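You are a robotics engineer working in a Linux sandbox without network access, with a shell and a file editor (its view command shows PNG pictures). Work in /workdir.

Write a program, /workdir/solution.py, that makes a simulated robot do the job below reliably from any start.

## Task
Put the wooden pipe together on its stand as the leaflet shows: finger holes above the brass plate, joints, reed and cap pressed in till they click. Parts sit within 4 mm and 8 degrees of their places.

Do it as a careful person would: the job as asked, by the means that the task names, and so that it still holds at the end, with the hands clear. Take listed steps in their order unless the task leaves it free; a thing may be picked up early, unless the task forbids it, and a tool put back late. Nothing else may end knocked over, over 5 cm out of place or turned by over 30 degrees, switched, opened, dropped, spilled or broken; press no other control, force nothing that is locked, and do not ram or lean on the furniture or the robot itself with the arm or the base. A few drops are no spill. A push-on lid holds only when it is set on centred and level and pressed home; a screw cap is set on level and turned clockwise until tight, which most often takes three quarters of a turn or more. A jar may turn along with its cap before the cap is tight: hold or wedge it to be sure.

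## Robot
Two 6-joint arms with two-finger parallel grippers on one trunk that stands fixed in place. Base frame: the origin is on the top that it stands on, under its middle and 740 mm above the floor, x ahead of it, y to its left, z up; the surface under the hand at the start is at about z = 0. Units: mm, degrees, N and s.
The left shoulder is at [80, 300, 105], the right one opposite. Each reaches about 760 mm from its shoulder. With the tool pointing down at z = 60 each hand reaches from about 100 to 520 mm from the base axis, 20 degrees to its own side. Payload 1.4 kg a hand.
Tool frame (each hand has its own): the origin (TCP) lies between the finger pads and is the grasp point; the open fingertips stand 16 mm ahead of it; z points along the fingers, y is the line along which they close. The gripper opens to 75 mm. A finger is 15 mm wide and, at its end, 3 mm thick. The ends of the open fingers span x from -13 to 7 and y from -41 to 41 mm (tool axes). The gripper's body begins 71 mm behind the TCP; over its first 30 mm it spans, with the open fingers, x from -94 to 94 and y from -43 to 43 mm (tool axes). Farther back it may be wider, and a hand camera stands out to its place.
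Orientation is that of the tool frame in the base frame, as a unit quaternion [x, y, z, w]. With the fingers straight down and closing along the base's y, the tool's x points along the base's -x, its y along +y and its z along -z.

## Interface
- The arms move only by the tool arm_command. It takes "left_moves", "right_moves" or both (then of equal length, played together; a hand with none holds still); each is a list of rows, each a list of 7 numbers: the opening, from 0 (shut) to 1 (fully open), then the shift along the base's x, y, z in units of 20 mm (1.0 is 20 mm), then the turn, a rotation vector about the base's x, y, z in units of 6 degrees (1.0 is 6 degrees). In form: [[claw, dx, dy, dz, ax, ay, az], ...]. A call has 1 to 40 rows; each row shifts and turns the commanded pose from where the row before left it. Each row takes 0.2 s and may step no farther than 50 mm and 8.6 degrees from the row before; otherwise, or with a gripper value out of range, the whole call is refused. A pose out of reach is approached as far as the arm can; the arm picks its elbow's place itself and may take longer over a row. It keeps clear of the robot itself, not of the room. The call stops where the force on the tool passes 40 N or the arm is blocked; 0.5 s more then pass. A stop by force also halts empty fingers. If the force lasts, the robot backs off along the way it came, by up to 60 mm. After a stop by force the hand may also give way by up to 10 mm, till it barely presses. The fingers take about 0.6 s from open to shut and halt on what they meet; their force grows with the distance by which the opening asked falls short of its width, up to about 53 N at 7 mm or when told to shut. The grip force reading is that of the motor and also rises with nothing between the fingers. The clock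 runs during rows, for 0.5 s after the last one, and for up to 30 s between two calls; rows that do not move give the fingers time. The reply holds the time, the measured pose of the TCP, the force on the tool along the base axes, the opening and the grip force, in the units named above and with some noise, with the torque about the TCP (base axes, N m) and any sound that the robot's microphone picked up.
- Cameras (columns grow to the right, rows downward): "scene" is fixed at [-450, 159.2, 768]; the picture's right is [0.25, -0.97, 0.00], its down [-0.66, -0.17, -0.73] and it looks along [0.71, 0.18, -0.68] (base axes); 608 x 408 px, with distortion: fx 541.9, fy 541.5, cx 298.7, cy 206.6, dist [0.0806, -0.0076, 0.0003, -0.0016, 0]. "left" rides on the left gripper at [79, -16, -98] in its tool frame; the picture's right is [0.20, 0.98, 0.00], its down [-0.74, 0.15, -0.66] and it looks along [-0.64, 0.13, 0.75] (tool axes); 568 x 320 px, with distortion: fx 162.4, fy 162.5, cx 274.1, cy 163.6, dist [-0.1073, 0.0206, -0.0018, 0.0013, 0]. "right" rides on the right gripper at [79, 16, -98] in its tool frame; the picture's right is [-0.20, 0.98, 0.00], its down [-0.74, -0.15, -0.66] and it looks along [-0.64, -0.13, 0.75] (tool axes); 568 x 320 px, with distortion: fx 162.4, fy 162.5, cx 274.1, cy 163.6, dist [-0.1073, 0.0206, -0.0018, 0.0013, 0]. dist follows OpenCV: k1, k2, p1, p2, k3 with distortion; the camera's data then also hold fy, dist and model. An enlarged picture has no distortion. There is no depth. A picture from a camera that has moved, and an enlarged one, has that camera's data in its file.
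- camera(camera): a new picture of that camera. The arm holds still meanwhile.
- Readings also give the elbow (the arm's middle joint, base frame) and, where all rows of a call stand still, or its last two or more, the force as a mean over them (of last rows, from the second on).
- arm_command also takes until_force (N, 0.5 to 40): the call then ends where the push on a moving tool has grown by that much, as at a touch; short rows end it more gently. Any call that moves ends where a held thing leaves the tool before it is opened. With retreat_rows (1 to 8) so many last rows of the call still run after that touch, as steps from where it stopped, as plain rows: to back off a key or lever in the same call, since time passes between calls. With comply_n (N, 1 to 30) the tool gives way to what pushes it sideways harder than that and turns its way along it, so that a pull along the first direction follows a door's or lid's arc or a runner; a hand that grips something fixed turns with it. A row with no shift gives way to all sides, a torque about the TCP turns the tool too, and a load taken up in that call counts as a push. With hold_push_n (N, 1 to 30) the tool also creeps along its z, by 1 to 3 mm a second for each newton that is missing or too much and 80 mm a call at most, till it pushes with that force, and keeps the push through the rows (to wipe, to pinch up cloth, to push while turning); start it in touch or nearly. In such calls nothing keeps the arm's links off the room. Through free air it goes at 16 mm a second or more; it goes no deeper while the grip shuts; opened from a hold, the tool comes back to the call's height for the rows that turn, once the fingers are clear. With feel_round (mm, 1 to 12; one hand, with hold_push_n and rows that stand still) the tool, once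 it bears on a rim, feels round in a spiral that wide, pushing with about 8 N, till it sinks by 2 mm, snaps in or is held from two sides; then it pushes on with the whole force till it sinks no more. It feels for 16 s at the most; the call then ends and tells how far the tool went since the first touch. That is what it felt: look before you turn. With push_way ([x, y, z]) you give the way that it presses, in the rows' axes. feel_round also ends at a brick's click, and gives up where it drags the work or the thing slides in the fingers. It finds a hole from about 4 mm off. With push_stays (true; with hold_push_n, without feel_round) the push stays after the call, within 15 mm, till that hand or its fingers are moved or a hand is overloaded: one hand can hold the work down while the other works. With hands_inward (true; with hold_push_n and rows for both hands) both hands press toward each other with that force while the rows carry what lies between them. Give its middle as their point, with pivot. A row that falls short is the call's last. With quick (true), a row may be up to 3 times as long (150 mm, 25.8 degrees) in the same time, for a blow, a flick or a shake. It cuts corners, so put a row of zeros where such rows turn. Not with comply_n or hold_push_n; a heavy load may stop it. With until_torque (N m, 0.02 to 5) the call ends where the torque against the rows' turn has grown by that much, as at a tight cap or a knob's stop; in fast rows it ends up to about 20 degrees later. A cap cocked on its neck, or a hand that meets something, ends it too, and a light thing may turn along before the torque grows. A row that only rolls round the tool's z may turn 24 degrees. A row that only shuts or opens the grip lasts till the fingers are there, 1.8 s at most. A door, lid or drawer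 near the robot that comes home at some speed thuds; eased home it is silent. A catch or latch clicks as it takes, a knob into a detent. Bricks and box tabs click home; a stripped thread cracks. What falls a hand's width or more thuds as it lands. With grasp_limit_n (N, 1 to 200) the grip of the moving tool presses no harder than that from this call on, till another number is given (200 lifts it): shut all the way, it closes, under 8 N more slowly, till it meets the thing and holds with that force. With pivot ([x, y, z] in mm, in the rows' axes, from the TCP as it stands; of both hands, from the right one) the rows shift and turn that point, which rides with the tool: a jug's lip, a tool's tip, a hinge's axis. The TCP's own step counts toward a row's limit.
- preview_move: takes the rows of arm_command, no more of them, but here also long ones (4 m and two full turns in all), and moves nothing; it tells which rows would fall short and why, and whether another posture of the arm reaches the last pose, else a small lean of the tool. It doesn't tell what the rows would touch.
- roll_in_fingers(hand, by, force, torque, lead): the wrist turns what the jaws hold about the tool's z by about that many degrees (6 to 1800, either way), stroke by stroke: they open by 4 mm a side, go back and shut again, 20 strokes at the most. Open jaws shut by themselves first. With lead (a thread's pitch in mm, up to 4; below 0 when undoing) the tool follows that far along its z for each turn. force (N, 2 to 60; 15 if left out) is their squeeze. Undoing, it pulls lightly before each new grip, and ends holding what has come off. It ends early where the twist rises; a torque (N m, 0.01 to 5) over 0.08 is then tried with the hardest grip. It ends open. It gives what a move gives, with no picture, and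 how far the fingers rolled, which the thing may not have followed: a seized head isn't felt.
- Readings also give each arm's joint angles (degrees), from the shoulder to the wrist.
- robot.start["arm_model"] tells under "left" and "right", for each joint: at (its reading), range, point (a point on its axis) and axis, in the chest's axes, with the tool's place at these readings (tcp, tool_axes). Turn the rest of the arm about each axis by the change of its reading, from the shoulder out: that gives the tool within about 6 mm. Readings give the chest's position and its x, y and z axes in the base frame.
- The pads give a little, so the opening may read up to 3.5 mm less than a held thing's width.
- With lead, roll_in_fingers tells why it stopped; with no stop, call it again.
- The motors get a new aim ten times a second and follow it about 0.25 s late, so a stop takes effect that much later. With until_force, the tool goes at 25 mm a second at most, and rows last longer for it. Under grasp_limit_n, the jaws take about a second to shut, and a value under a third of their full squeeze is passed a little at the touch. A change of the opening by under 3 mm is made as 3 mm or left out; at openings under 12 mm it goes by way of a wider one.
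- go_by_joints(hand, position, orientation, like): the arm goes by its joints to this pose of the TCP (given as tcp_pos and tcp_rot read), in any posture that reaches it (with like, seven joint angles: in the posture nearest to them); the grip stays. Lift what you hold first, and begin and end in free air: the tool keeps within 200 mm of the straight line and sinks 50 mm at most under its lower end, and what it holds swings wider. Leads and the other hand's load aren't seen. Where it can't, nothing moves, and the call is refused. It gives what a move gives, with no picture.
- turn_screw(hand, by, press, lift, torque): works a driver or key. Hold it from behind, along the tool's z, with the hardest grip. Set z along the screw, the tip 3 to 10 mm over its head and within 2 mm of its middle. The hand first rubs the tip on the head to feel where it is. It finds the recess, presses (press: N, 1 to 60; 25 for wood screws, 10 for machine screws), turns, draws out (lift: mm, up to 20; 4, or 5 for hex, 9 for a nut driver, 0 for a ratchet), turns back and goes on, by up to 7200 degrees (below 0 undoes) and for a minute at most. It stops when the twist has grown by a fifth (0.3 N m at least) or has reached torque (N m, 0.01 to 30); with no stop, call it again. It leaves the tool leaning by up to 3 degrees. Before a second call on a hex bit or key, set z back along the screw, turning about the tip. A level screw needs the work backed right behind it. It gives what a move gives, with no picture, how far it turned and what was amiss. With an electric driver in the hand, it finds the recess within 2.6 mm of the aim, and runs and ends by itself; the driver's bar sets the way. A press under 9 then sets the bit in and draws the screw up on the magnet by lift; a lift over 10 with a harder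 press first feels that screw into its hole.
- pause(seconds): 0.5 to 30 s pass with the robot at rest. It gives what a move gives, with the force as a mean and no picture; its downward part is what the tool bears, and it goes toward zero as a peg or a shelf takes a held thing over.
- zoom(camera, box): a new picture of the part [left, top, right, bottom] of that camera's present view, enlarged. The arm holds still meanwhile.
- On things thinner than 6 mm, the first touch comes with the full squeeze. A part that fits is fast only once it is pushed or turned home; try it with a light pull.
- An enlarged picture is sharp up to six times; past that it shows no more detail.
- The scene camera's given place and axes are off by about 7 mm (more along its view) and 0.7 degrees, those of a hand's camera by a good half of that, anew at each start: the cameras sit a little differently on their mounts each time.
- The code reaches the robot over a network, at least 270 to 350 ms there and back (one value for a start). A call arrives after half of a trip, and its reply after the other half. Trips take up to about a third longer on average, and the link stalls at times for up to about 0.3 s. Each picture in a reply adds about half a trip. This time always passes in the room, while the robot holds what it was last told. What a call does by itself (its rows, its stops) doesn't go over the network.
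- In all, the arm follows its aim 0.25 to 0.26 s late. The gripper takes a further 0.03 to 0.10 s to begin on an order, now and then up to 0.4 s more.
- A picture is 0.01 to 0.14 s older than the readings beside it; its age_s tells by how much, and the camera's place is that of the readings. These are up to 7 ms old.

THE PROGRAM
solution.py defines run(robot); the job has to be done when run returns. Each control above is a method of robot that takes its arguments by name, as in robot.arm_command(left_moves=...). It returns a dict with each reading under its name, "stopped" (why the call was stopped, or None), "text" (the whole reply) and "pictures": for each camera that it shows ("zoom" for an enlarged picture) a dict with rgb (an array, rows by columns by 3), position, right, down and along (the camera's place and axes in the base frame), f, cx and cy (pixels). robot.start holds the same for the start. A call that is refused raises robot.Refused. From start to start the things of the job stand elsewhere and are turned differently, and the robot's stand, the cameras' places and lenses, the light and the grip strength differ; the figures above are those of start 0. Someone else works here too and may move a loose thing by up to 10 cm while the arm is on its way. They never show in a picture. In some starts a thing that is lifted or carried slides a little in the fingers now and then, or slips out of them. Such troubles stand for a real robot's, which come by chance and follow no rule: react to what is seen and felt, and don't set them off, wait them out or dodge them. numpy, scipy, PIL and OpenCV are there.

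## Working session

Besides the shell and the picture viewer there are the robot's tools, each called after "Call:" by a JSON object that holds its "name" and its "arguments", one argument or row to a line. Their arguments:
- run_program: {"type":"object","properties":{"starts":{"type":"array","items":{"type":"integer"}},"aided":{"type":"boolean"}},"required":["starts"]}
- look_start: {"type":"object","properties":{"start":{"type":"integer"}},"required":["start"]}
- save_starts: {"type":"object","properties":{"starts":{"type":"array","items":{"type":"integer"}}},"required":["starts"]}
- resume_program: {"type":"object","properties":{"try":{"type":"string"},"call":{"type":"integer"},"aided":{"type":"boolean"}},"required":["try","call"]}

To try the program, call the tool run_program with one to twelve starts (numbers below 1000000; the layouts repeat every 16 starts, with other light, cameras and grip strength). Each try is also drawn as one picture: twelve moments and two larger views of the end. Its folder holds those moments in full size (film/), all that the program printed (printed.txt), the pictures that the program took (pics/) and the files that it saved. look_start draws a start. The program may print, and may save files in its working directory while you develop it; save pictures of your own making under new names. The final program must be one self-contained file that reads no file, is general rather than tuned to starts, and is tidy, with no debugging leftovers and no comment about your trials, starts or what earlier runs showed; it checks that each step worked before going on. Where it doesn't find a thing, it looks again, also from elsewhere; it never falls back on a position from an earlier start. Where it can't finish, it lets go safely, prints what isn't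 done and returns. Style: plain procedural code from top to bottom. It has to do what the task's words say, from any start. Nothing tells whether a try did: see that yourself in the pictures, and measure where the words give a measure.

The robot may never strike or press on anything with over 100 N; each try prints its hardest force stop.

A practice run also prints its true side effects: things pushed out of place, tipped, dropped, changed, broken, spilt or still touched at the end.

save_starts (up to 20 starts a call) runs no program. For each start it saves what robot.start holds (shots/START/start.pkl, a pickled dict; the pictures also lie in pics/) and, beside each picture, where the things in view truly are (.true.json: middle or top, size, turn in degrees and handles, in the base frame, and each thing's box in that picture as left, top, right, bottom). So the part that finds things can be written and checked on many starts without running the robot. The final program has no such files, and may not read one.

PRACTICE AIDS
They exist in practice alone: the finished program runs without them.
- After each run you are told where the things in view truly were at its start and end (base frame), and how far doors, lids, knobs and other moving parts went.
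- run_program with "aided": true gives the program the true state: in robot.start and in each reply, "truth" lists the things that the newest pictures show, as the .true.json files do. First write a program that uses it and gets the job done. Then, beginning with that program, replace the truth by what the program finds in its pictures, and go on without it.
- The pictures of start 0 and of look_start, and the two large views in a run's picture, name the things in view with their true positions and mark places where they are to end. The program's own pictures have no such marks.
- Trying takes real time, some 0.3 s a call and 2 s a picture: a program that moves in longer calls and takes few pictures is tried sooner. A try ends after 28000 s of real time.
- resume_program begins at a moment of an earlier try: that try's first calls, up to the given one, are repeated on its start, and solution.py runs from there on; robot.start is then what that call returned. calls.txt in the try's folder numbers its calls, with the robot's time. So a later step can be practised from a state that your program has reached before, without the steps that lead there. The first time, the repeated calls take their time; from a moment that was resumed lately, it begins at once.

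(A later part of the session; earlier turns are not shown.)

```bash
cd /workdir; cat src/g_find.py src/h_paths.py src/i_moves.py src/j_look.py
```

```text
# ---------------------------------------------------------------- finding things

def shades(pic):
    """Brightness, redness and yellowness of each pixel, as logarithms and against the table's."""
    logs = np.log(cv2.GaussianBlur(pic.rgb.astype(np.float32), (0, 0), 1.0) + 12)
    values = logs @ np.array([[1 / 3, 1 / 3, 1 / 3], [1, -1, 0], [0, 1, -1]], np.float32).T
    few = values[::4, ::4].reshape(-1, 3)
    wood = few[(np.abs(few[:, 1] - 0.2) < 0.12) & (np.abs(few[:, 2] - 0.24) < 0.16)]
    return values - (np.median(wood, 0) if len(wood) > 200 else [np.median(few[:, 0]), 0.2, 0.24])


def colour_maps(pic):
    """For each colour, the chance that a pixel has it rather than the table's or another."""
    if pic.colours is None:
        values = shades(pic)
        odds = {name: (1 + np.square((values - np.float32(mean)) / np.float32(spread)).sum(2) / 10) ** -6.5
                / np.float32(np.prod(spread)) for name, (mean, spread) in COLOURS.items()}
        pic.colours = {name: odds[name] / (odds[name] + odds["table"] * (name != "table") + 4) for name in odds}
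        ink = cv2.morphologyEx(values[..., 0], cv2.MORPH_BLACKHAT, np.ones((9, 9))) > 0.5
        pic.colours["white"] *= np.minimum(1, 40 * cv2.GaussianBlur(np.float32(ink), (0, 0), 16))
    return pic.colours


def free_pixels(w, pic, name):
    """A mask without the robot and without the other things that are known."""
    to_camera = inverse(camera_of(w, pic.joints, pic.by_hand))
    mask = np.ones(pic.rgb.shape[:2], np.float32)
    for ball in placed(to_camera, robot_balls(w, pic.joints, pic.opening)):
        if ball[2] > ball[3] + 15:
            cv2.circle(mask, pixels(pic, ball[:3]).astype(int).tolist(), int(ball[3] * pic.focal / ball[2]), 0, -1)
    for other in w.things:
        corners = carry(to_camera @ place_of(w, other), SHAPES[other].corners)
        corners = corners[corners[:, 2] > 10]
        if other != name and not (other == "rack" and name in RACKED) and len(corners):
            cv2.fillConvexPoly(mask, cv2.convexHull(pixels(pic, corners).astype(np.int32)), 0)
    return mask


def colour_match(pic, name, seen, mask):
    """How well a pose has the thing's colours inside and the table's around it."""
    form, maps = SHAPES[name], colour_maps(pic)

    def mean(image, points):
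        return sample(image * mask, pixels(pic, carry(seen, points))).mean(-1)

    colour, points = form.paint[0]
    match = mean(maps[colour], points) * (0.4 + 0.6 * mean(maps["table"] * (1 - maps[colour]), form.halo)
                                          - 0.4 * mean(maps[colour], form.halo))
    for colour, points in form.paint[1:]:
        match = match * (0.6 + 0.4 * mean(maps[colour], points))
    return match


def proposals(w, pic, name, rest, centre, radius, mask):
    """The few poses within radius of centre at which the colours fit best."""
    form, to_camera = SHAPES[name], inverse(camera_of(w, pic.joints, pic.by_hand))
    colour, points = form.paint[0]
    anchor = carry(rest, points[len(points) // 2:])[0]
    step, far = np.clip(form.size / 12, 2.5, 15), radius + form.size
    places = patch(*(np.arange(c - far, c + far, step) for c in centre[:2]), anchor[2])
    places = places[sample(colour_maps(pic)[colour] * mask, pixels(pic, carry(to_camera, places))) > 0.5]
    round_about = rest[2, 2] > 0.9 and form.turned
    yaws = np.arange(0, 360, 60 if round_about else 6 if form.size > 200 else 15)
    poses = pose(np.eye(3), places)[:, None] @ turn(Z, yaws) @ shift(*-anchor) @ rest
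    poses = poses.reshape(-1, 4, 4)
    middles = carry(poses, [form.middle])[:, 0]
    keep = np.linalg.norm(middles[:, :2] - centre[:2], axis=1) < radius
    keep &= within(pic, pixels(pic, carry(to_camera, middles)), 8)
    poses, middles = poses[keep], middles[keep]
    match = np.concatenate([colour_match(pic, name, to_camera @ part, mask)
                            for part in np.array_split(poses, len(poses) // 20000 + 1)])
    best = []
    while len(match) and match.max() > 0.15 and len(best) < (16 if form.size > 200 else 4):
        k = match.argmax()
        best.append(poses[k])
        alike = round_about | ((poses[:, :3, :3] * poses[k, :3, :3]).sum((1, 2)) > 2.7)
        match[alike & (np.linalg.norm(middles - middles[k], axis=1) < min(form.size / 2, 40))] = 0
    return best


def seek(w, pic, name, centre, radius, rests):
    """The best fit of a thing that rests within radius of centre, with its merit; or None."""
    mask, camera, form = free_pixels(w, pic, name), camera_of(w, pic.joints, pic.by_hand), SHAPES[name]
    slack = [3 + form.size / 20] * 2 + [0.5, 0.5, 0.5, 10]

    def fitted(T):
        fit = fit_outline(w, pic, name, *expect(w, pic, new_spot(name, T, slack)), farthest=12)
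        if fit and fit.share > (0.6 if form.size > 60 or name in RACKED else 0.8):
            fit.colour = colour_match(pic, name, fit.seen, mask)
            fit.merit = fit.score + fit.grain + 0.7 * fit.colour
            middle = carry(camera @ fit.seen, [form.middle])[0]
            yaw = gap(camera @ fit.seen, T)[5]
            fit.pose = shift(*middle[:2], 0) @ turn(Z, yaw) @ shift(*-carry(T, [form.middle])[0, :2], 0) @ T
            return fit
        return None

    fits = [fitted(T) for rest in rests for T in proposals(w, pic, name, rest, centre, radius, mask)]
    for _ in range(2):
        fits = sorted(filter(None, fits), key=lambda fit: -fit.merit)
        fits += [fitted(fit.pose) for fit in fits[:2]]
    return max(filter(None, fits), key=lambda fit: fit.merit, default=None)
# ---------------------------------------------------------------- keeping clear

MAST = [lathe((0, 0), (50, 0), (50, 110), (0, 110)),
        block(np.r_[ring(28, 100), ring(150, 700) - [105, 0, 0]])]
PEDESTAL = [lathe((0, -105), (50, -105), (50, 40), (0, 40)), block(mirrored((40, 104, -105), (40, 104, -90)))]
EASEL = [block(np.r_[on_board([-212, 212], [0, 300], 2), patch([-212, 212], [100], 0), patch([-212, 212], [100], 262)]),
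         block(np.r_[patch([-2000, 2000], [130, 900], -50), patch([-2000, 2000], [130, 900], 1500)])]
TIPS = np.tile(FINGER[:, 2] > -12, 2)


def room(solids, T, balls):
    """The gap between each ball and the nearest of these solids."""
    at = (balls[..., :3] - T[:3, 3]) @ T[:3, :3]
    gaps = [np.full(at.shape[:-1], np.inf)]
    for solid in solids:
        if "walls" in solid:
            side = np.stack([np.hypot(at[..., 0], at[..., 1]), at[..., 2]], -1)
            gaps.append((side @ solid["walls"][:, :2].T + solid["walls"][:, 2]).max(-1))
        elif "planes" in solid:
            gaps.append((at @ solid["planes"][:, :3].T + solid["planes"][:, 3]).max(-1))
    return np.min(gaps, 0) - balls[..., 3]


def room_about(w, balls, but=()):
    """The gap between each ball and the things on the table, the mast and the other arm."""
    gaps = np.minimum(room(MAST, np.eye(4), balls), room([w.idle_box], np.eye(4), balls))
    for name in w.things:
        spot, form = spot_of(w, name), SHAPES[name]
        if name == "leaflet":
            gaps = np.minimum(gaps, room(EASEL, spot.pose, balls))
        elif name not in but and not spot.held:
            apart = np.linalg.norm(balls[..., :3] - carry(spot.pose, [form.middle])[0], axis=-1)
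            near = apart < form.size + balls[..., 3] + 40
            gaps[near] = np.minimum(gaps[near], room(form.solids, spot.pose, balls[near]))
    return gaps


def clearance(w, joints, opening, loaded=True):
    """For a row of postures, the room of the fingertips and of all the rest."""
    chain = true_frames(w, joints)
    parts = [finger_balls(opening)]
    for name in w.things:
        if spot_of(w, name).held and loaded:
            corners = carry(spot_of(w, name).pose, SHAPES[name].corners)
            parts.append(np.c_[corners, np.ones(len(corners))])
    balls = np.concatenate([placed(chain[:, -1], np.concatenate(parts)), body_balls(w, chain)], 1)
    gaps = room_about(w, balls)
    upper, hand = len(UPPER_ARM), len(UPPER_ARM) + len(FOREARM)
    gaps[:, :-upper] = np.minimum(gaps[:, :-upper], balls[:, :-upper, 2] - balls[:, :-upper, 3] - w.floor)
    own = balls[:, :-hand]
    shoulder = (own[..., :3] - chain[:, 1, None, :3, 3]) @ chain[:, 1, :3, :3]
    shoulder[..., 2] -= np.clip(shoulder[..., 2], 0, 240)
    gaps[:, :-hand] = np.min([gaps[:, :-hand], room(PEDESTAL, w.base, own),
                              np.linalg.norm(shoulder, axis=-1) - 38 - own[..., 3]], 0)
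    tips = np.r_[TIPS, np.zeros(gaps.shape[1] - len(TIPS), bool)]
    return gaps[:, tips].min(1), gaps[:, ~tips].min(1)


def route(w, goal, opening):
    """Postures from the present one to goal that keep clear, by a lazily checked road map; or None."""
    ends = np.array([w.joints, goal])
    weights = np.array([1, 1, 0.8, 0.5, 0.4, 0.25])
    tight = np.minimum(*clearance(w, ends, opening)) - 1

    def free(joints):
        away = np.linalg.norm((joints[:, None] - ends) * weights, axis=2)
        return np.minimum(*clearance(w, joints, opening)) > np.minimum(w.margin, (tight + 1.5 * away).min(1))

    def free_line(a, b):
        return free(np.linspace(a, b, int(np.linalg.norm((b - a) * weights) / 1.5) + 3)[1:-1]).all()

    if free_line(*ends):
        return list(ends)
    share = np.clip(w.random.uniform(-0.4, 1.4, (400, 1)), 0, 1)
    tools = true_tool(w, ends[0] + share * (ends[1] - ends[0]))
    lifted = joints_for(w, moved(tools, w.random.normal([0, 0, 70, 0, 0, 0], [40, 40, 50, 8, 8, 8], (400, 6))))
    tucked = (ends[0] + share * (ends[1] - ends[0])) * [1, 0.3, 0.3, 0.3, 0.5, 1] + [0, -20, 55, 30, 0, 0]
    nodes = np.r_[lifted, tucked + w.random.normal(0, 15, (400, 6))]
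    nodes = w.random.permutation(nodes[leeway(nodes) > 2])
    nodes = np.r_[ends, nodes[free(nodes)][:150]]
    costs = np.linalg.norm((nodes[:, None] - nodes) * weights, axis=2) ** 1.5 + 25
    checked = set()
    for _ in range(400):
        came_from = dijkstra(costs, indices=0, return_predecessors=True)[1]
        if came_from[1] < 0:
            break
        path = [1]
        while path[0]:
            path.insert(0, came_from[path[0]])
        for a, b in zip(path, path[1:]):
            if (a, b) not in checked and not free_line(nodes[a], nodes[b]):
                costs[a, b] = costs[b, a] = 0
                break
            checked.add((a, b))
        else:
            kept = [0]
            while kept[-1] < len(path) - 1:
                i = kept[-1]
                kept.append(next(j for j in range(len(path) - 1, i, -1)
                                 if j == i + 1 or free_line(nodes[path[i]], nodes[path[j]])))
            return [nodes[path[i]] for i in kept]
    return None
# ---------------------------------------------------------------- moving

def tool_read(reply, hand):
    return pose(Rotation.from_quat(reply[hand + "_tcp_rot"]).as_matrix(), reply[hand + "_tcp_pos"])


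def take_reading(w, reply):
    w.joints = solve_joints(tool_read(reply, w.hand), w.base)
    w.opening, w.force = reply[w.hand + "_width"], np.array(reply[w.hand + "_ft_force"])
    w.clicks += any(sound in reply["text"].partition("heard")[2] for sound in ("snap", "click"))
    for line in reply["text"].split("\n"):  #DEV
        if line and not line.startswith(("left", "right", "chest", "t:", "stops so")): dbg('TEXT', line[:200])  #DEV


def rows_for(w, postures, stride):
    """Rows that lead the commanded pose through these postures, and the pose that they end in."""
    rows, aimed = [], w.aimed
    for target in frames(np.array(postures), w.base)[:, -1]:
        step = gap(target, aimed)
        count = int(max(np.linalg.norm(step[:3]) / stride, np.linalg.norm(step[3:]) / 8)) + 1
        rows += [[w.claw, *(step[:3] / 20 / count).tolist(), *(step[3:] / 6 / count).tolist()]] * count
        aimed = target
    return rows, aimed


def command(w, postures, stride=45, **options):
    """Moves through joint postures; false if the arm was stopped or fell short."""
    rows, w.aimed = rows_for(w, postures, stride)
    for first in range(0, len(rows), 40):
        reply = w.robot.arm_command(**{w.hand + "_moves": rows[first:first + 40]}, **options)
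        take_reading(w, reply)
        if reply["stopped"] or "out of reach" in reply["text"]:
            w.aimed = tool_read(reply, w.hand)
            return False
    return True


def aimed_joints(w):
    return solve_joints(w.aimed, w.base)


def set_fingers(w, opening, **options):
    w.claw = float(np.clip(opening / 75, 0, 1))
    command(w, [aimed_joints(w)] * 2, **options)


def travel(w, goal):
    """Goes to a posture by a clear way; false if there is none or the arm does not get there."""
    for _ in range(2):
        path = route(w, goal, w.opening)
        if path is None:
            return False
        postures = []
        for a, b in zip(path, path[1:]):
            tools = frames(np.linspace(a, b, 9), w.base)[:, -1]
            steps = gap(tools[1:], tools[:-1]).reshape(8, 2, 3)
            count = int(np.linalg.norm(steps, axis=2).max(0) @ [8 / 40, 8 / 14]) + 2
            share = np.linspace(0, 1, count + 1)[1:, None]
            postures += list(a + (b - a) * (share + share * share * (3 - 2 * share)) / 2)
        rows = rows_for(w, postures, 45)[0]
        if "fall short" not in w.robot.preview_move(**{w.hand + "_moves": rows[:40]})["text"]:
            return command(w, postures)
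    return False


def straight(w, tool, stride=8, **options):
    """Moves the tool straight to a true pose."""
    start = true_tool(w, w.joints)
    step = gap(tool, start)
    count = int(max(np.linalg.norm(step[:3]) / stride, np.linalg.norm(step[3:]) / 4)) + 1
    postures = joints_for(w, moved(start, np.linspace(0, 1, count + 1)[1:, None] * step))
    return leeway(postures).min() > -1 and command(w, postures, **options)


def home_in(w, tool, tolerance=0.7, tries=3):
    """Takes out what friction leaves between the tool and its goal."""
    goal = joints_for(w, tool)
    for _ in range(tries):
        if np.linalg.norm(gap(tool, true_tool(w, w.joints))[:3]) < tolerance:
            break
        command(w, [goal + np.clip(aimed_joints(w) - goal + 0.7 * (goal - w.joints), -1, 1)])


def deflection(w, joints, force):
    """How far each joint's aim has to lie off for the tool to push with this force."""
    chain = frames(joints, w.base)
    torques = np.degrees(force @ joint_twists(chain, chain[..., -1, :3, 3])[..., :3, :]) / 1000
    return np.degrees(torques / STIFFNESS)
# ---------------------------------------------------------------- looking

ON_TABLE = (60, 60, 0.3, 0.4, 0.4, 30)
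IN_HAND = (3, 0.4, 3, 1, 5, 1)
ON_PIPE = (3, 3, 3, 2, 2, 5)
WIDE_VIEW = np.array([[-1.1, -1.05, 1], [1.1, -1.05, 1], [-1.1, 0.1, 1], [1.1, 0.1, 1]])


def picture(w, points=None, camera=None):
    """An enlarged picture round some points, by default from the hand and of the table before it."""
    camera = camera or w.hand
    lens = w.lenses[camera]
    size = np.array(lens["rgb"].shape[1::-1], float)
    if points is None and camera == "scene":
        box = [0, 0, *size]
    else:
        rays = WIDE_VIEW if points is None else carry(inverse(camera_of(w, w.joints, camera != "scene")), points)
        rays = np.clip(rays[:, :2] / np.maximum(rays[:, 2:], 1), -1.5, 1.5)
        square = (rays ** 2).sum(1, keepdims=True)
        uv = rays * (1 + square * (lens["dist"][0] + square * lens["dist"][1])) * lens["f"] + [lens["cx"], lens["cy"]]
        half = size / 2 * np.clip(((np.ptp(uv, axis=0) + 12 * (points is not None)) / size).max(), 1 / 6, 0.75)
        centre = np.clip((uv.min(0) + uv.max(0)) / 2, half, size - half)
        box = [*(centre - half), *(centre + half)]
    reply = w.robot.zoom(camera=camera, box=[round(float(v), 1) for v in box])
    return read_picture(w, reply["pictures"]["zoom"], camera != "scene")


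def corners_of(w, name, border=0):
    corners = carry(place_of(w, name), SHAPES[name].corners)
    return corners + border * unit(corners - corners.mean(0))


def middle_of(w, name):
    return carry(place_of(w, name), [SHAPES[name].middle])[0]


def keep(w, name, fit):
    fit.spot = w.things[name]
    spot_of(w, name).views += 1
    w.sightings.append(fit)


def observe(w, pic, names=None):
    """Refines the estimate with the known things that show, and gives their names."""
    seen = []
    for name in sorted(names or w.things, key=lambda name: -SHAPES[name].size):
        expected, spread = expect(w, pic, spot_of(w, name))
        if SHAPES[name].size * pic.focal < 12 * np.linalg.norm(expected[:3, 3]):
            continue
        fit = fit_outline(w, pic, name, expected, spread)
        if fit and fit.share > 0.25 and fit.score > 0.42 and fit.score + fit.grain > 0.72:
            keep(w, name, fit)
            seen.append(name)
            if np.trace(spread[:3, :3]) > 25:
                adjust(w)
    adjust(w)
    return seen


def discover(w, pic, names, centre, radius, dropped=False):
    """Notes those of the named things that are found in a picture."""
    for name in sorted(names, key=lambda name: -SHAPES[name].size):
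        rests = SHAPES[name].rests
        if name in RACKED and not dropped:
            if "rack" not in w.things:
                continue
            fit = seek(w, pic, name, place_of(w, "rack")[:3, 3], 70, rests[:1])
        else:
            fit = seek(w, pic, name, centre, radius, rests if dropped else rests[:1])
        if fit: dbg('seek', name, fit.merit, fit.score, fit.grain, fit.colour, fit.share, fit.pose)  #DEV
        if fit and fit.merit > (1.1 if name in RACKED else 1.3) and fit.colour > 0.2:
            note(w, name, fit.pose, ON_TABLE)
            keep(w, name, fit)
            adjust(w)


def go_look(w, target, distance, merit):
    """Brings the hand's camera about that far from a point, to the best place by merit(joints, camera)."""
    count, draw = 4000, w.random.uniform
    azimuth = bearing(target - w.base[:3, 3]) + draw(-110, 110, count)
    tools = aim(azimuth, draw(0, 80, count)) @ turn(Z, draw(-70, 70, count))
    rays = unit(np.c_[draw(-0.7, 0.7, count), draw(-0.65, -0.3, count), np.ones(count)])
    tools[:, :3, 3] = target - carry(tools @ w.mount, (rays * distance * draw(0.9, 1.3, (count, 1)))[:, None])[:, 0]
    joints = joints_for(w, tools)
    joints = joints[leeway(joints) > 5]
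    cameras = camera_of(w, joints)
    score = merit(joints, cameras[:, :3, 3]) - 0.002 * np.abs(joints - w.joints).sum(1)
    order, tries = np.argsort(-score), 0
    for part in np.array_split(order, len(order) // 100 + 1):
        for k in part[np.minimum(*clearance(w, joints[part], w.opening)) > w.margin + 3]:
            line = np.linspace(cameras[k, :3, 3], target, 12)[:-1]
            apart = np.linalg.norm(line - target, axis=1) > 70
            if (room_about(w, np.c_[line, np.full(11, 12)][apart]) > 0).all():
                if travel(w, joints[k]):
                    return True
                tries += 1
                if tries > 4:
                    return False
    return False


def news(w, name):
    """Merit of a view: how unsure the thing's pose in it is."""
    spot = spot_of(w, name)

    def merit(joints, _):
        by_errors, by_pose = predict(w, joints, True, spot.pose, False)[1:]
        by_errors = by_errors - by_pose @ spot.coupling
        weight = np.diag([3, 3, 1, 2, 2, 2])
        return np.linalg.slogdet(np.eye(6) + weight @ by_errors @ w.spread @ flip(by_errors) @ weight)[1] / 2

    return merit


def from_side(target, azimuth, elevation):
    """Merit of a view: how near it is to a direction."""
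    wish = (turn(Z, azimuth) @ turn(Y, -elevation))[:3, 0]
    return lambda _, eyes: 4 * unit(eyes - target) @ wish


def search(w, names, centre, width, views, dropped=False):
    """Looks over the table, most of all within width of centre, till the named things are found."""
    cells = patch(*(np.arange(c - 620, c + 621, 40) for c in w.base[:2, 3]), 0)
    reach = np.linalg.norm(cells[:, :2] - w.base[:2, 3], axis=1)
    cells = cells[(reach < 620) & (reach > 70) & (room_about(w, np.c_[cells, np.zeros(len(cells))], w.things) > 0)]
    need = 1 / (1 + (np.linalg.norm(cells[:, :2] - centre[:2], axis=1) / width) ** 4)
    nearby = np.linalg.norm(cells[:, None] - cells, axis=2) < 110
    for _ in range(views):
        missing = [name for name in names if name not in w.things]
        if not missing:
            break
        k = np.argmax(nearby @ need)
        target = place_of(w, "rack")[:3, 3] if set(missing) <= set(RACKED) and not dropped else cells[k]
        need[nearby[k]] *= 0.7
        if go_look(w, target, 280, from_side(target, w.random.uniform(0, 360), 75)):
            pic = picture(w)
            observe(w, pic)
            discover(w, pic, missing, w.base[:3, 3], 640, dropped)
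            at = carry(inverse(camera_of(w, pic.joints)), cells)
            shown = within(pic, pixels(pic, at), 15) * sample(free_pixels(w, pic, None), pixels(pic, at))
            need *= 1 - 0.85 * shown * (np.linalg.norm(at, axis=1) < 430)
    return all(name in w.things for name in names)


def calibrate(w, views):
    """Looks at the stand from postures that tell most about the arm."""
    pics = []
    for _ in range(views):
        if go_look(w, middle_of(w, "stand"), 260, news(w, "stand")):
            pics.append(picture(w))
            observe(w, pics[-1])
            discover(w, pics[-1], [name for name in SHAPES if name not in w.things], w.base[:3, 3], 640)
    choose_twin(w, "stand", pics)
```

```bash
cd /workdir; cat src/k_close.py src/l_grasp.py src/z_run.py
```

```text
# ---------------------------------------------------------------- looking closely

def quality(fit):
    return fit.score + fit.grain if fit and fit.count > 20 else 0


def loose_fit(w, pic, name, T):
    spot = spot_of(w, name)
    slack = np.minimum(spot.slack, [5, 5, 5, 10, 10, 10])
    return fit_outline(w, pic, name, *expect(w, pic, new_spot(name, T, slack, spot.held)))


def recheck(w, pic, name):
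    """Finds a thing again that may have shifted a little; false if it does not show there."""
    spot = spot_of(w, name)
    expected, spread = expect(w, pic, spot)
    near, far = fit_outline(w, pic, name, expected, spread), loose_fit(w, pic, name, spot.pose)
    fit = far if quality(far) > quality(near) + 0.1 else near
    if quality(fit) < 0.8:
        dbg('recheck', name, 'hand' if pic.by_hand else 'scene', 'FAIL', quality(near), quality(far), fit and fit.count)  #DEV
        return False
    miss = fit.offset - gap(expected, fit.about)
    surprise = miss @ np.linalg.solve(spread + np.linalg.inv(fit.information), miss)
    before = place_of(w, name)  #DEV
    if surprise > 20:
        note(w, name, spot.pose, spot.slack, spot.held)
    keep(w, name, fit)
    adjust(w)
    dbg('recheck', name, 'hand' if pic.by_hand else 'scene', quality(near), quality(far), fit.count, 'surprise', surprise, gap(place_of(w, name), before))  #DEV
    return True


def check(w, names, points=None):
    """Looks at things with the hand's camera and, if it can, the scene's; true if each shows in one."""
    seen = set()
    for name in names[:1] if points is not None else names:
        region = corners_of(w, name, 8) if points is None else points
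        for camera in (w.hand, "scene"):
            eye = camera_of(w, w.joints, camera != "scene")
            lens = w.lenses[camera]
            at = carry(inverse(eye), region)
            inside = (np.abs(at[:, :2]) < at[:, 2:] * [lens["cx"], lens["cy"]] / lens["f"]).all(1)
            if camera != "scene" or np.mean(inside & in_sight(w, name, region, eye[:3, 3], w.joints, w.opening)) > 0.2:
                pic = picture(w, region, camera)
                seen |= {other for other in ([name] if points is None else names) if recheck(w, pic, other)}
    return seen >= set(names)


def choose_twin(w, name, pics):
    """Settles which way round a nearly symmetric thing is."""
    if name not in TWINS or not pics:
        return
    spot = spot_of(w, name)
    fits = [[loose_fit(w, pic, name, spot.pose @ twin) for pic in pics] for twin in TWINS[name]]
    merits = [sum(quality(fit) + colour_match(pic, name, fit.seen, 1) for fit, pic in zip(row, pics) if fit)
              for row in fits]
    best = int(np.argmax(merits))
    dbg('twins', name, ' '.join('%.2f' % m for m in merits))  #DEV
    if best:
        note(w, name, spot.pose @ TWINS[name][best], spot.slack, spot.held)
        for fit in fits[best]:
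            if quality(fit) > 0.8:
                keep(w, name, fit)
        adjust(w)


def find_holes(w, pic, name):
    """Turns the estimate of a joint to where its finger holes show; false if they don't."""
    fit = fit_outline(w, pic, name, *expect(w, pic, spot_of(w, name)))
    if quality(fit) < 0.8:
        return False
    camera, angles = camera_of(w, pic.joints, pic.by_hand), np.arange(0, 360, 1.0)
    spots = turn(Z, angles[:, None]) @ shift(0, -np.array(HOLES[name])[:, 0], np.array(HOLES[name])[:, 1])
    disc = ring(2.2, 0, 8)[:, [0, 2, 1]]
    points = carry(spots, np.r_[disc, disc / 2, disc / 2 + 7 * UP, disc / 2 - 7 * UP])
    uv = pixels(pic, carry(fit.seen, points.reshape(-1, 3))).reshape(points.shape[:-1] + (2,))
    light = np.log(sample(pic.tones, uv)[..., 0] + 10)
    contrast = np.minimum(light[..., 16:24].mean(-1), light[..., 24:].mean(-1)) - light[..., :16].mean(-1)
    centres = spots[..., :3, 3]
    facing = (unit(inverse(fit.seen)[:3, 3] - centres) * -spots[..., :3, 1]).sum(-1)
    shown = in_sight(w, name, carry(camera @ fit.seen, centres.reshape(-1, 3)), camera[:3, 3],
                     pic.joints, pic.opening).reshape(facing.shape)
    shown &= (facing > 0.2) & within(pic, uv).all(-1)
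    dark = (contrast * shown).sum(1) / np.maximum(shown.sum(1), 2)
    k = dark.argmax()
    dbg('holes', name, k, dark[k], facing[k].mean(), shown[k].sum())  #DEV
    if dark[k] < 0.6 or facing[k].mean() < 0.4:
        return False
    around = np.arange(-20, 21)
    angle = k + np.average(around, weights=np.maximum(dark[(k + around) % 360] - 0.6 * dark[k], 0))
    spot, spin = spot_of(w, name), turn(Z, angle)
    spot.pose, spot.guess = spot.pose @ spin, spot.guess @ spin
    for fit in w.sightings:
        if fit.spot == w.things[name]:
            fit.about = fit.about @ spin
    dbg('holes at', wrap(angle), 'yaw', bearing(place_of(w, name)[:3, 0]), 'stand', bearing(place_of(w, "stand")[:3, 0]))  #DEV
    return True


def inspect(w, name, elevation=55):
    """Looks at a thing from two sides; false if it is not where it was."""
    pics, azimuth = [], bearing(w.base[:3, 3] - middle_of(w, name))
    for side in (-50, 50):
        target = middle_of(w, name)
        if go_look(w, target, 130 + SHAPES[name].size, from_side(target, azimuth + side, elevation)):
            pic = picture(w, corners_of(w, name, 12))
            if recheck(w, pic, name):
                pics.append(pic)
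    choose_twin(w, name, pics)
    if (name == "reed" and len(pics) == 2) or (name in HOLES and any([find_holes(w, pic, name) for pic in pics])):
        w.faced.add(name)
    return bool(pics)


def forget(w, name):
    w.last_seen[name] = middle_of(w, name)
    w.faced.discard(name)
    del w.things[name]


def locate(w, name):
    """Makes sure where a loose thing is, searching for it if it has gone."""
    for _ in range(4):
        if name not in w.things:
            search(w, [name], w.last_seen.get(name, w.base[:3, 3]), 120, 14, dropped=name in w.handled)
        if name in w.things:
            if inspect(w, name):
                return True
            forget(w, name)
    return False
# ---------------------------------------------------------------- grasping

AZIMUTHS = np.arange(0, 360, 10)
BACK, SPARE = 45, 16  # the fingers come from so far back, so much wider than the part


def grasps(name, spins):
    """Tool poses in a part's frame: a row for each direction round it, a column for each style."""
    tilt, height, roll = grid(np.arange(0, 121, 7.5), HOLDS[name].heights, [0, 180])
    x, z = HOLDS[name].pinch
    return shift(0, 0, height) @ aim(np.asarray(spins)[:, None], tilt) @ turn(Z, roll) @ shift(-x, 0, -z)


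def ease(w, name, T, grips, rise, any_side=False):
    """How well the hand can come, take a part at T and rise, for each grasp; -inf where it can't."""
    trial = SimpleNamespace(**{**vars(w), "things": dict(w.things), "spots": list(w.spots)})
    note(trial, name, T, ON_PIPE)
    tools = T @ grips
    joints = joints_for(w, np.array([tools, tools @ shift(0, 0, -BACK), shift(0, 0, rise) @ tools]))
    play = leeway(joints).min(0)
    reached, out = play > 3, np.full(play.shape, -np.inf)
    if reached.any():
        gaps = clearance(trial, joints[:, reached].reshape(-1, 6), HOLDS[name].width + SPARE)
        tips, rest = np.reshape(gaps, (2, 3, -1)).min(1)
        cost = 2 * np.exp(-play[reached] / 10) + np.exp(-tips / 2) + 3 * np.exp(-rest / 6)
        out[reached] = np.where((tips > -0.5) & (rest > 3), -cost - np.abs(joints[0, reached, 4]) / 150, -np.inf)
    if name == "reed" and not any_side:
        out -= np.where(np.abs(grips[..., 1, 1]) > 0.75, 1 - np.abs(grips[..., 1, 1]), np.inf)
    return out


def spins_for(T):
    """From where a part can be taken: all round if it stands, else from above."""
    return AZIMUTHS if abs(T[2, 2]) > 0.7 else [bearing(-T[2, :3])]


def holding(w, name):
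    return -5 < w.opening - HOLDS[name].width < 3


def reach(w, tool, stride=8):
    """Goes straight and exactly to a tool pose."""
    done = straight(w, tool, stride)
    if done:
        home_in(w, tool)
    return done


def take(w, name, grip):
    """Closes the fingers on a part, after a last look; false if it has moved or is not between them."""
    before = place_of(w, name)
    set_fingers(w, HOLDS[name].width + SPARE)
    if not travel(w, joints_for(w, before @ grip @ shift(0, 0, -BACK))) or not check(w, [name]):
        return False
    tool = place_of(w, name) @ grip
    if np.abs(gap(tool, before @ grip)).max() > 8:
        return False
    if straight(w, tool @ shift(0, 0, -BACK + 12)) and reach(w, tool):
        set_fingers(w, 0, grasp_limit_n=HOLDS[name].squeeze)
        dbg('gripped', w.opening, gap(true_tool(w, w.joints), tool))  #DEV
        if holding(w, name):
            held = inverse(true_tool(w, w.joints)) @ place_of(w, name)
            note(w, name, shift(0, -carry(held, [UP * HOLDS[name].heights[0]])[0, 1], 0) @ held, IN_HAND, held=True)
            w.handled.add(name)
            return True
    back_off(w, name)
    return False


def back_off(w, name):
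    set_fingers(w, HOLDS[name].width + SPARE)
    straight(w, true_tool(w, w.joints) @ shift(0, 0, -BACK), 6)


def yaw_of(T):
    return bearing(T[..., :3, 0])


def facing_error(w, name, yaw):
    """How far a part with that yaw has yet to turn."""
    return wrap(yaw_of(place_of(w, "stand")) - yaw, 180 if name == "reed" else 360)


def place_for(w, name, height, yaw=0):
    """The part upright at a height over the foot of what it goes on."""
    under = place_of(w, STEPS[name].on)
    top = carry(under, [UP * SHAPES[STEPS[name].on].height])[0]
    return shift(*top[:2], under[2, 3] + height) @ turn(Z, yaw)


def free_places(w, name, count):
    """The part as it rests now, at clear places between those where things have stood."""
    corners = w.table[w.random.integers(len(w.table), size=(count, 3))]
    x, y = (w.random.dirichlet([1, 1, 1], count)[..., None] * corners).sum(1).T
    T, low = place_of(w, name), corners_of(w, name)[:, 2].min()
    places = shift(x, y, -low) @ turn(Z, w.random.uniform(0, 360, count)) @ shift(*-middle_of(w, name)[:2], 0) @ T
    corners = np.c_[SHAPES[name].corners, np.zeros(len(SHAPES[name].corners))]
    return places[room_about(w, placed(places, corners), [name]).min(1) > 30]


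def plan_carry(w, name):
    """The best grasp, and either the yaw that the part gets on the pipe or a better place to take it from."""
    T, rule = place_of(w, name), STEPS[name]
    spins = spins_for(T)
    grips = grasps(name, spins)
    taking = ease(w, name, T, grips, 40)
    putting = ease(w, name, place_for(w, name, rule.seat), grasps(name, AZIMUTHS), rule.entry - rule.seat + 20, True)
    putting -= 0.4 * np.abs(grips[0, :, 2, 2] + 0.85) + 0.5 * (grips[0, :, 2, 0] > 0.1)
    yaws = AZIMUTHS - np.array(spins)[:, None]
    merit = taking[:, None] + putting
    if name in w.faced:
        merit -= np.sqrt(np.abs(facing_error(w, name, yaws)))[..., None] / 12
    i, j, k = np.unravel_index(merit.argmax(), merit.shape)
    dbg('plan', name, merit.max(), 'pick', taking[i, k], 'put', putting[j, k], 'spin', spins[i], 'az', AZIMUTHS[j], 'tilt', np.degrees(np.arccos(-grips[0, k, 2, 2])), 'roll', k % 2 * 180, 'h', HOLDS[name].heights[k // 2 % len(HOLDS[name].heights)], 'feasible', np.isfinite(taking).sum(), np.isfinite(putting).sum())  #DEV
    if np.isfinite(merit.max()):
        return SimpleNamespace(grip=grips[i, k], yaw=yaws[i, j], relay=None)
    best, plan = -np.inf, None
    for place in free_places(w, name, 400)[:60 if len(spins) == 1 else 8]:
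        there = ease(w, name, place, grips, 40)
        merit = taking + there + (there + putting.max(0)).max()
        if merit.max() > best:
            best, plan = merit.max(), SimpleNamespace(grip=grips.reshape(-1, 4, 4)[merit.argmax()], relay=place)
    dbg('relay', best, plan and plan.relay)  #DEV
    return plan
# ---------------------------------------------------------------- the job

def begin(robot, hand):
    """All that is known at the start, for working with one hand."""
    start, other = robot.start, {"left": "right", "right": "left"}[hand]
    bases = {"left": shift(60, 300, 105), "right": shift(60, -300, 105)}
    cameras = {name: pose(Rotation.from_matrix(np.array([p["right"], p["down"], p["along"]]).T).as_matrix(),
                          p["position"]) for name, p in start["pictures"].items()}
    w = SimpleNamespace(
        robot=robot, hand=hand, base=bases[hand], aimed=tool_read(start, hand), claw=1.0, clicks=0,
        mount=inverse(tool_read(start, hand)) @ cameras[hand], scene=cameras["scene"], errors=ERRORS,
        spread=np.diag(ERROR_SPREAD ** 2), spots=[], things={}, sightings=[], faced=set(), handled=set(), last_seen={}, floor=120, margin=20,
        lenses=start["pictures"], random=np.random.default_rng(0))
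    take_reading(w, start)
    chain = frames(solve_joints(tool_read(start, other), bases[other]), bases[other])
    w.idle = np.r_[placed(chain[-1], finger_balls(75)), body_balls(w, chain)]
    ends = (w.idle[:, :3] - w.idle[:, 3:]).min(0) * [1, 1, 0], (w.idle[:, :3] + w.idle[:, 3:]).max(0)
    w.idle_box = block(np.column_stack(grid(*np.transpose(ends))))
    return w


def survey(robot):
    """Chooses the hand that the things lie before, calibrates it and finds them all."""
    for hand in ("left", "right"):
        w = begin(robot, hand)
        pic = picture(w, camera="scene")
        discover(w, pic, ["leaflet", "stand", "rack", "bell"], np.array([300, 0, 0]), 750)
        centre = np.mean([carry(place_of(w, name), [[0, -300 * (name == "leaflet"), 0]])[0] for name in w.things]
                         or [w.base[:3, 3] + [250, 0, 0]], axis=0)
        if centre[1] * w.base[1, 3] > 0:
            break
    straight(w, shift(0, 0, 150 - true_tool(w, w.joints)[2, 3]) @ true_tool(w, w.joints), 15)
    if search(w, ["leaflet", "stand"], centre, 250, 20):
        calibrate(w, 8)
        for _ in range(3):
            search(w, SHAPES, centre, 300, 20)
            for name in [name for name in w.things if name != "leaflet" and spot_of(w, name).views < 2]:
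                if not inspect(w, name):
                    forget(w, name)
    w.floor, w.margin = 0, 15
    w.table = np.array([middle_of(w, name)[:2] for name in w.things if name != "leaflet"])
    return w
```

```bash
cd /workdir; cat src/m_fit.py solution.py harness.py ed.py show.py
```

```text
# ---------------------------------------------------------------- fitting the parts

def height_of(w, name):
    return place_of(w, name)[2, 3] - place_of(w, STEPS[name].on)[2, 3]


def tool_for(w, name, height, yaw, aside=(0, 0)):
    return shift(*aside, 0) @ place_for(w, name, height, yaw) @ inverse(spot_of(w, name).pose)


def line_up(w, name, yaw, height):
    """Brings the held part exactly over its place."""
    on = STEPS[name].on
    for _ in range(4):
        rim = place_for(w, name, SHAPES[on].height)
        if not holding(w, name) or not check(w, [name, on], carry(rim, sleeve(22, -16, 26 + height - SHAPES[on].height))):
            return False
        tool = tool_for(w, name, height, yaw)
        miss = gap(tool, true_tool(w, w.joints))
        dbg('miss', miss)  #DEV
        if not reach(w, tool, 4):
            return False
        if np.linalg.norm(miss[:2]) < 1.5:
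            return True
    return False


def bear_down(w, most, depth):
    """Pushes straight down, harder and harder, till a click, a force or a depth. The soft joints get aims to suit."""
    start, trim, clicks = true_tool(w, w.joints), aimed_joints(w) - w.joints, w.clicks
    goal = w.joints
    for force in np.arange(2.5, 1.5 * most, 2.5):
        done = command(w, [goal + trim + deflection(w, goal, -force * UP)], 4)
        sunk = start[2, 3] - true_tool(w, w.joints)[2, 3]
        goal = joints_for(w, shift(0, 0, -sunk) @ start)
        trim += (goal - w.joints) * [0.2, 0.2, 0.2, 0.6, 0.6, 0.6]
        dbg('bear', force, gap(true_tool(w, w.joints), start), 'F', w.force, 'w', w.opening, w.clicks, done)  #DEV
        if not done or w.clicks > clicks or sunk > depth or w.force[2] > most + 3:
            break
    command(w, np.linspace(aimed_joints(w), goal, 5)[1:], 4)
    dbg('eased', gap(true_tool(w, w.joints), start), 'F', w.force)  #DEV


def lower(w, tool):
    """Lets the hand straight down to a pose, or till the part meets something."""
    left = true_tool(w, w.joints)[2, 3] - tool[2, 3]
    while left > 0.5:
        lag = np.clip(aimed_joints(w) - w.joints, -0.5, 0.5)
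        done = command(w, [joints_for(w, shift(0, 0, max(left - 3.5, 0)) @ tool) + 0.6 * lag], 2)
        before, left = left, true_tool(w, w.joints)[2, 3] - tool[2, 3]
        dbg('lower', gap(true_tool(w, w.joints), tool), 'F', w.force)  #DEV
        if not done or before - left < 1:
            break


def insert(w, name, yaw):
    """Sets the held part into or onto its place, as far as it goes lightly."""
    rule = STEPS[name]
    for aside in np.r_[[[0, 0]] * 2, ring(1.2, 0, 4)[:, :2], ring(2.2, 0, 6)[:, :2]]:
        if not line_up(w, name, yaw, rule.entry + 6):
            return False
        tool = tool_for(w, name, rule.entry + 1.5, yaw, aside)
        straight(w, tool, 3)
        home_in(w, tool, 0.35, 4)
        lower(w, tool_for(w, name, rule.seat, yaw, aside))
        if height_of(w, name) > rule.seat + 1.5:
            bear_down(w, 3, height_of(w, name) - rule.seat)
        dbg('inserted', name, height_of(w, name), aside)  #DEV
        if height_of(w, name) < min(rule.entry, SHAPES[rule.on].height) - 4:
            return True
        straight(w, tool_for(w, name, rule.entry + 6, yaw), 4)
    return False


def leave_on_pipe(w, name):
    """Lets go of a part on the pipe. It can't be lower than its seat, however far the fingers slid."""
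    note(w, name, shift(0, 0, max(0, STEPS[name].seat - height_of(w, name))) @ place_of(w, name), ON_PIPE)
    back_off(w, name)


def set_down(w, name, T):
    """Puts the held part down gently at T, on the table or in the rack."""
    tool = T @ inverse(spot_of(w, name).pose)
    if not travel(w, joints_for(w, shift(0, 0, 40) @ tool)) or not holding(w, name):
        return
    check(w, [name])
    tool = T @ inverse(spot_of(w, name).pose)
    reach(w, shift(0, 0, 22 if name in RACKED else 6) @ tool, 5)
    lower(w, shift(0, 0, -1) @ tool)
    note(w, name, T, ON_TABLE)
    back_off(w, name)


def bring(w, name):
    """Carries a part from where it lies to the pipe, or else to where it is easier to take."""
    rule, plan = STEPS[name], plan_carry(w, name)
    if not plan or not take(w, name, plan.grip):
        return
    origin = place_of(w, name)
    straight(w, shift(0, 0, 40) @ true_tool(w, w.joints), 6)
    if holding(w, name):
        check(w, [name])
        if plan.relay is not None:
            set_down(w, name, plan.relay)
        elif (travel(w, joints_for(w, tool_for(w, name, rule.entry + 20, plan.yaw))) and holding(w, name)
              and check(w, [name]) and insert(w, name, plan.yaw)):
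            leave_on_pipe(w, name)
        elif holding(w, name):
            set_down(w, name, origin)
    if spot_of(w, name).held:
        if holding(w, name):
            raise RuntimeError("there is no clear way to put down the " + name)
        print("The", name, "slipped out of the fingers.")
        forget(w, name)


def make_room(w):
    """Sets a stand that is too near the arm for it to get over the pipe a little farther out."""
    T = place_of(w, "stand")
    outward = T[:3, 3] - w.base[:3, 3]
    if np.hypot(*outward[:2]) > 240:
        return
    turns = np.arange(-50, 51, 10)
    places = shift(*(40 * turn(Z, bearing(outward) + turns)[:, :3, 0]).T) @ T
    corners = np.c_[SHAPES["stand"].corners, np.zeros(len(SHAPES["stand"].corners))]
    gaps = room_about(w, placed(places, corners), ["stand"]).min(1)
    place = places[np.argmax(np.minimum(gaps, 25) + 60 * np.cos(np.radians(turns)) - 1000 * (gaps < 6))]
    grips = grasps("stand", AZIMUTHS).reshape(-1, 4, 4)
    give = np.abs(deflection(w, joints_for(w, T @ grips), 8 * UP)).sum(-1)
    merit = ease(w, "stand", T, grips, 15) + ease(w, "stand", place, grips, 15) - np.nan_to_num(give) / 3
    dbg('room', gaps, merit.max(), place)  #DEV
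    if gaps.max() >= 6 and np.isfinite(merit.max()) and take(w, "stand", grips[merit.argmax()]):
        held = inverse(spot_of(w, "stand").pose)
        if straight(w, shift(0, 0, 12) @ T @ held, 3):
            reach(w, shift(0, 0, 12) @ place @ held, 4)
        now = place_of(w, "stand")
        now[2, 3] = 0
        lower(w, now @ held)
        note(w, "stand", shift(*now[:3, 3]) @ turn(Z, yaw_of(now)), ON_TABLE)
        back_off(w, "stand")
    locate(w, "stand")


def measure_facing(w, name):
    """Looks at a part on the pipe from round about till it is known which way it faces."""
    if name not in HOLES:
        return inspect(w, name, 20) and name in w.faced
    target = middle_of(w, name)
    near = bearing(w.base[:3, 3] - target)
    sides = [yaw_of(place_of(w, name)) - 90] * (name in w.faced) + [near, near + 90, near - 90, near + 170, near - 170]
    for side in sides:
        if go_look(w, target, 170, from_side(target, side, 20)):
            for camera in (w.hand, "scene"):
                pic = picture(w, corners_of(w, name, 8), camera)
                if recheck(w, pic, name) and find_holes(w, pic, name):
                    w.faced.add(name)
                    return True
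    return False


def stroke(w, name, angle):
    """Turns a part in its socket, by the angle or by as much of it as the arm can."""
    T = place_of(w, name)
    grips = grasps(name, AZIMUTHS)
    each = merit = ease(w, name, T, grips, 0)
    merits = []
    for count in range(1, int(abs(angle) // 10) + 2):
        merit = np.minimum(merit, np.roll(each, -count * int(np.sign(angle)), 0))
        merits.append(merit + min(10 * count, abs(angle)) / 40 + 1.5 * (10 * count > abs(angle)))
    count, i, k = np.unravel_index(np.argmax(merits), np.shape(merits))
    angle = np.clip(angle, -10 * (count + 1), 10 * (count + 1))
    dbg('stroke', angle, np.max(merits), 'az', AZIMUTHS[i], 'tilt', np.degrees(np.arccos(-grips[0, k, 2, 2])))  #DEV
    if not np.isfinite(np.max(merits)) or not take(w, name, grips[i, k]):
        return False
    axis = shift(*middle_of(w, name))
    tools = axis @ turn(Z, np.linspace(0, angle, int(abs(angle) / 3) + 3)) @ inverse(axis) @ true_tool(w, w.joints)
    if command(w, joints_for(w, tools)):
        home_in(w, tools[-1])
    dbg('turned', gap(true_tool(w, w.joints), tools[-1]), 'F', w.force)  #DEV
    leave_on_pipe(w, name)
    return True


def face(w, name):
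    """Turns a joint till its finger holes are over the plate, or the reed till its flat side is."""
    fresh = name in w.faced and name not in HOLES
    for _ in range(8):
        if not fresh and (name not in w.faced or abs(facing_error(w, name, yaw_of(place_of(w, name)))) < 30):
            if not measure_facing(w, name):
                return False
        error, fresh = facing_error(w, name, yaw_of(place_of(w, name))), False
        dbg('facing error', error)  #DEV
        if abs(error) < 2.5:
            return True
        if not stroke(w, name, error) and name == "reed":
            break
    return False


def press(w, name):
    """Presses a part in till it clicks."""
    T, clicks = place_of(w, name), w.clicks
    grips = grasps(name, AZIMUTHS)
    joints = joints_for(w, T @ grips)
    give = deflection(w, joints, -36 * UP)
    merit = np.where(leeway(joints + give) > 0, ease(w, name, T, grips, 0) - np.abs(give).sum(-1) / 30, -np.inf)
    i, k = np.unravel_index(merit.argmax(), merit.shape)
    dbg('press', merit.max(), 'az', AZIMUTHS[i], 'tilt', np.degrees(np.arccos(-grips[0, k, 2, 2])), give[i, k])  #DEV
    if not np.isfinite(merit.max()) or not take(w, name, grips[i, k]):
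        return False
    bear_down(w, 31, height_of(w, name) - STEPS[name].seat + 6)
    leave_on_pipe(w, name)
    return w.clicks > clicks


def on_pipe(w, name):
    rule, T = STEPS[name], place_of(w, name)
    miss = gap(T, place_for(w, name, rule.seat))
    dbg('on pipe', name, miss[:3], 'tilt', np.degrees(np.arccos(min(T[2, 2], 1))))  #DEV
    return np.linalg.norm(miss[:2]) < 8 and -4 < miss[2] < 25 and T[2, 2] > 0.95


def fit_part(w, name):
    """One step of the leaflet, tried till it is seen to be done."""
    rule = STEPS[name]
    for _ in range(6):
        if not (name in w.things and on_pipe(w, name)):
            if not locate(w, name):
                return False
            if not on_pipe(w, name):
                bring(w, name)
        if name not in w.things or not on_pipe(w, name):
            continue
        if not inspect(w, name, 20):
            forget(w, name)
        elif not rule.clicks:
            if on_pipe(w, name) and height_of(w, name) < rule.seat + 2.5:
                return True
        elif (name == "cap" or face(w, name) or name == "reed") and press(w, name):
            if inspect(w, name, 20) and on_pipe(w, name) and height_of(w, name) < rule.seat + 2.5:
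                return True
    return False
import sys; sys.path.insert(0,'/workdir')
from harness import *
TR='survey search calibrate make_room fit_part locate inspect bring take line_up insert set_down leave_on_pipe measure_facing stroke face press'.split(); Q='go_look travel observe'.split()
def run(robot):
    h=H(robot,TR+Q,quiet=Q,checkpoints=['fit_part','face','press'])
    try:
        w=P.survey(h.R); print(h.compare(w)); P.make_room(w)
        for n in P.STEPS:
            if not P.fit_part(w,n): print('failed',n); break
        h.check(w)
    except Exception: h.dbg(traceback.format_exc()); print(traceback.format_exc()[-400:])
    h.close()
"development harness: traces pipe.py, logs replies, keeps snapshots and checkpoints"
import sys,pickle,time,copy,traceback,os
import numpy as np, cv2
import pipe as P
from dev import Log
from types import SimpleNamespace
np.set_printoptions(suppress=True,linewidth=250,precision=1,floatmode='fixed')
cv2.setNumThreads(1)
NAMES={'pipe stand':'stand','joint rack':'rack','pipe bell':'bell','wide ferrule':'wide ferrule','narrow ferrule':'narrow ferrule','thick pipe joint':'thick joint','slim pipe joint':'slim joint','cane reed':'reed','reed cap':'cap','leaflet':'leaflet'}
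def tpose(t): return P.shift(*t['centre'])@P.turn(2,t['yaw'])@P.turn(1,t['tilt'])@P.shift(0,0,-t['size'][2]/2)
def brief(v):
    if isinstance(v,SimpleNamespace): return '' if hasattr(v,'robot') else '<pic>' if hasattr(v,'rgb') else '<ns>'
    if isinstance(v,np.ndarray): return 'T'+str(v[:3,3]) if v.shape==(4,4) else str(v) if v.size<9 else 'arr%s'%(v.shape,)
    if isinstance(v,(float,np.floating)): return '%.2f'%v
    if isinstance(v,dict): return '{..}'
    if isinstance(v,(list,tuple)): return '['+','.join(brief(a) for a in v[:10])+']'
    if callable(v): return 'fn'
    return str(v)
class H:
    def __init__(s,robot,traced,quiet=(),checkpoints=(),base=0):
        s.R=Log(robot); s.f=open('trace.txt','w'); s.depth=0; s.snaps={}; s.w=None; s.base=base; s.t0=time.process_time(); P.dbg=s.dbg; s.known={}
        for n in traced: s.trace(n,n in quiet,n in checkpoints)
        for n in('observe','discover'): s.snap(n)
        pic=P.picture
        def picture(w,*a,**k):
            p=pic(w,*a,**k); p.index=len(s.R.items)-1; s.shot(w,p); return p
        P.picture=picture
    def now(s): return next((r['t'] for n,k,r,t in s.R.items[::-1] if 't' in r),0)
    def dbg(s,*a): print('%4d %6.1f '%(s.base+len(s.R.items)-1,s.now())+'  '*s.depth+' '.join(brief(v) for v in a),file=s.f,flush=True)
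    def trace(s,name,quiet,check):
        f=getattr(P,name)
        def g(*a,**k):
            if a and isinstance(a[0],SimpleNamespace) and hasattr(a[0],'robot'): s.w=a[0]
            if check: s.check(s.w,name)
            args=','.join(x for x in [brief(v) for v in a]+['%s=%s'%(n,brief(v)) for n,v in k.items()] if x)
            if not quiet: s.dbg(name+'('+args+')')
            s.depth+=1
            try: r=f(*a,**k)
            finally: s.depth-=1
            if quiet: s.dbg(name+'('+args+')','->',r)
            elif r is not None: s.dbg(' ->',r)
            return r
        setattr(P,name,g)
    def shot(s,w,p):
        s.snaps[p.index]=SimpleNamespace(**{k:v for k,v in vars(w).items() if k not in('robot','sightings','spots','things','random','lenses')},things={n:i for i,n in enumerate(w.things)},spots=[copy.copy(P.spot_of(w,n)) for n in w.things],sightings=[])
    def snap(s,name):
        f=getattr(P,name)
        def g(w,pic,*a,**k):
            r=f(w,pic,*a,**k); s.shot(w,pic); return r
        setattr(P,name,g)
    def check(s,w,tag=''):
        n=s.base+len(s.R.items)-1; r=w.robot; w.robot=None; pickle.dump(w,open('w_%d.pkl'%n,'wb')); w.robot=r; s.dbg('CHECKPOINT',n,tag)
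    def truth(s):
        for n,k,r,t in s.R.items:
            for x in r.get('truth') or []: s.known[NAMES[x['name']]]=tpose(x)
        return s.known
    def compare(s,w):
        tr=s.truth(); names=[n for n in w.things if n in tr and n not in('leaflet',)]
        if len(names)<2: return
        a=np.array([P.carry(P.place_of(w,n),[P.SHAPES[n].middle])[0] for n in names]); b=np.array([P.carry(tr[n],[P.SHAPES[n].middle])[0] for n in names])
        ok=np.linalg.norm(a-b,axis=1)<50
        if ok.sum()<2: ok[:]=True
        u,v=a[ok]-a[ok].mean(0),b[ok]-b[ok].mean(0); ang=np.degrees(np.arctan2((u[:,0]*v[:,1]-u[:,1]*v[:,0]).sum(),(u[:,:2]*v[:,:2]).sum()))
        A=P.shift(*b[ok].mean(0)[:2],0)@P.turn(2,ang)@P.shift(*-a[ok].mean(0)[:2],0); out=[]
        for n in P.SHAPES:
            if n not in w.things: out.append(n[:5]+' MISSING'); continue
            if n not in tr: continue
            T=A@P.place_of(w,n); m=[P.SHAPES[n].middle]; d=P.carry(T,m)[0]-P.carry(tr[n],m)[0]
            out.append('%s %.1f/%.1f t%.0f'%(n[:5],np.linalg.norm(d[:2]),d[2],np.degrees(np.arccos(np.clip(T[:3,2]@tr[n][:3,2],-1,1))))+(' y%.0f'%P.gap(T,tr[n])[5] if n in('stand','rack','leaflet','reed') else ''))
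        s.dbg('VS TRUTH','|'.join(out)); return '|'.join(out)
    def close(s):
        s.dbg('END cpu %.0f'%(time.process_time()-s.t0)); s.R.save(); pickle.dump(s.snaps,open('snaps.pkl','wb'))
def resume(path,call,h):
    w=pickle.load(open('/workdir/runs/%s/w_%d.pkl'%(path,call),'rb')); w.robot=h.R; h.w=w; h.base=call; return w
def sub(p,a,b):
    import glob
    p=glob.glob('/workdir/src/'+p+'*.py')[0]; s=open(p).read(); assert s.count(a)==1,(p,s.count(a),a); open(p,'w').write(s.replace(a,b))
def func(p,name,new):
    "replace a top-level function"
    import glob,re
    p=glob.glob('/workdir/src/'+p+'*.py')[0]; s=open(p).read().rstrip('\n')+'\n'; m=re.search(r'^def '+name+r'\(.*?(?=^\S|\Z)',s,re.S|re.M); assert m,name
    s=s[:m.start()]+(new.strip('\n')+'\n\n\n' if new.strip() else '')+s[m.end():]; open(p,'w').write(s.rstrip('\n')+'\n')
"python3 show.py RUN i j k ... : overlays of the pictures with these call numbers (a-b: range)"
from t_util import *
def shots(run):
    it=load('runs/'+run); sn=pickle.load(open(f'runs/{run}/snaps.pkl','rb')); return it,sn
def get(it,sn,i):
    w=sn[i]; return w,read_picture(w,it[i][2]['pictures']['zoom'],it[i][1]['camera']!='scene')
if __name__=='__main__':
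    run=sys.argv[1]; it,sn=shots(run); opt=dict(a.split('=') for a in sys.argv[2:] if '=' in a); base=int(open(f'runs/{run}/trace.txt').readline().split()[0]) if 'rel' in opt else 0
    want=[]
    for a in sys.argv[2:]:
        if '=' not in a: lo,hi=(a.split('-')*2)[:2]; want+=[i for i in sorted(sn) if int(lo)<=i+base<=int(hi)]
    ims=[]; k=float(opt.get('k',1))
    for i in want or sorted(sn):
        w,pic=get(it,sn,i); im=draw(w,pic,[] if 'raw' in opt else None,k=max(k,1),c=(0,255,0),balls='balls' in opt); im=cv2.resize(im,None,fx=320*max(k,1)/im.shape[0],fy=320*max(k,1)/im.shape[0],interpolation=cv2.INTER_AREA); im=cv2.copyMakeBorder(im,0,0,0,max(0,int(568*max(k,1))-im.shape[1]),0)
        cv2.putText(im,str(i+base),(5,25),0,.9,(0,0,255),2); ims.append(im)
    mont(ims,'tmp/m.png',int(opt.get('c',3)),min(k,1))
```

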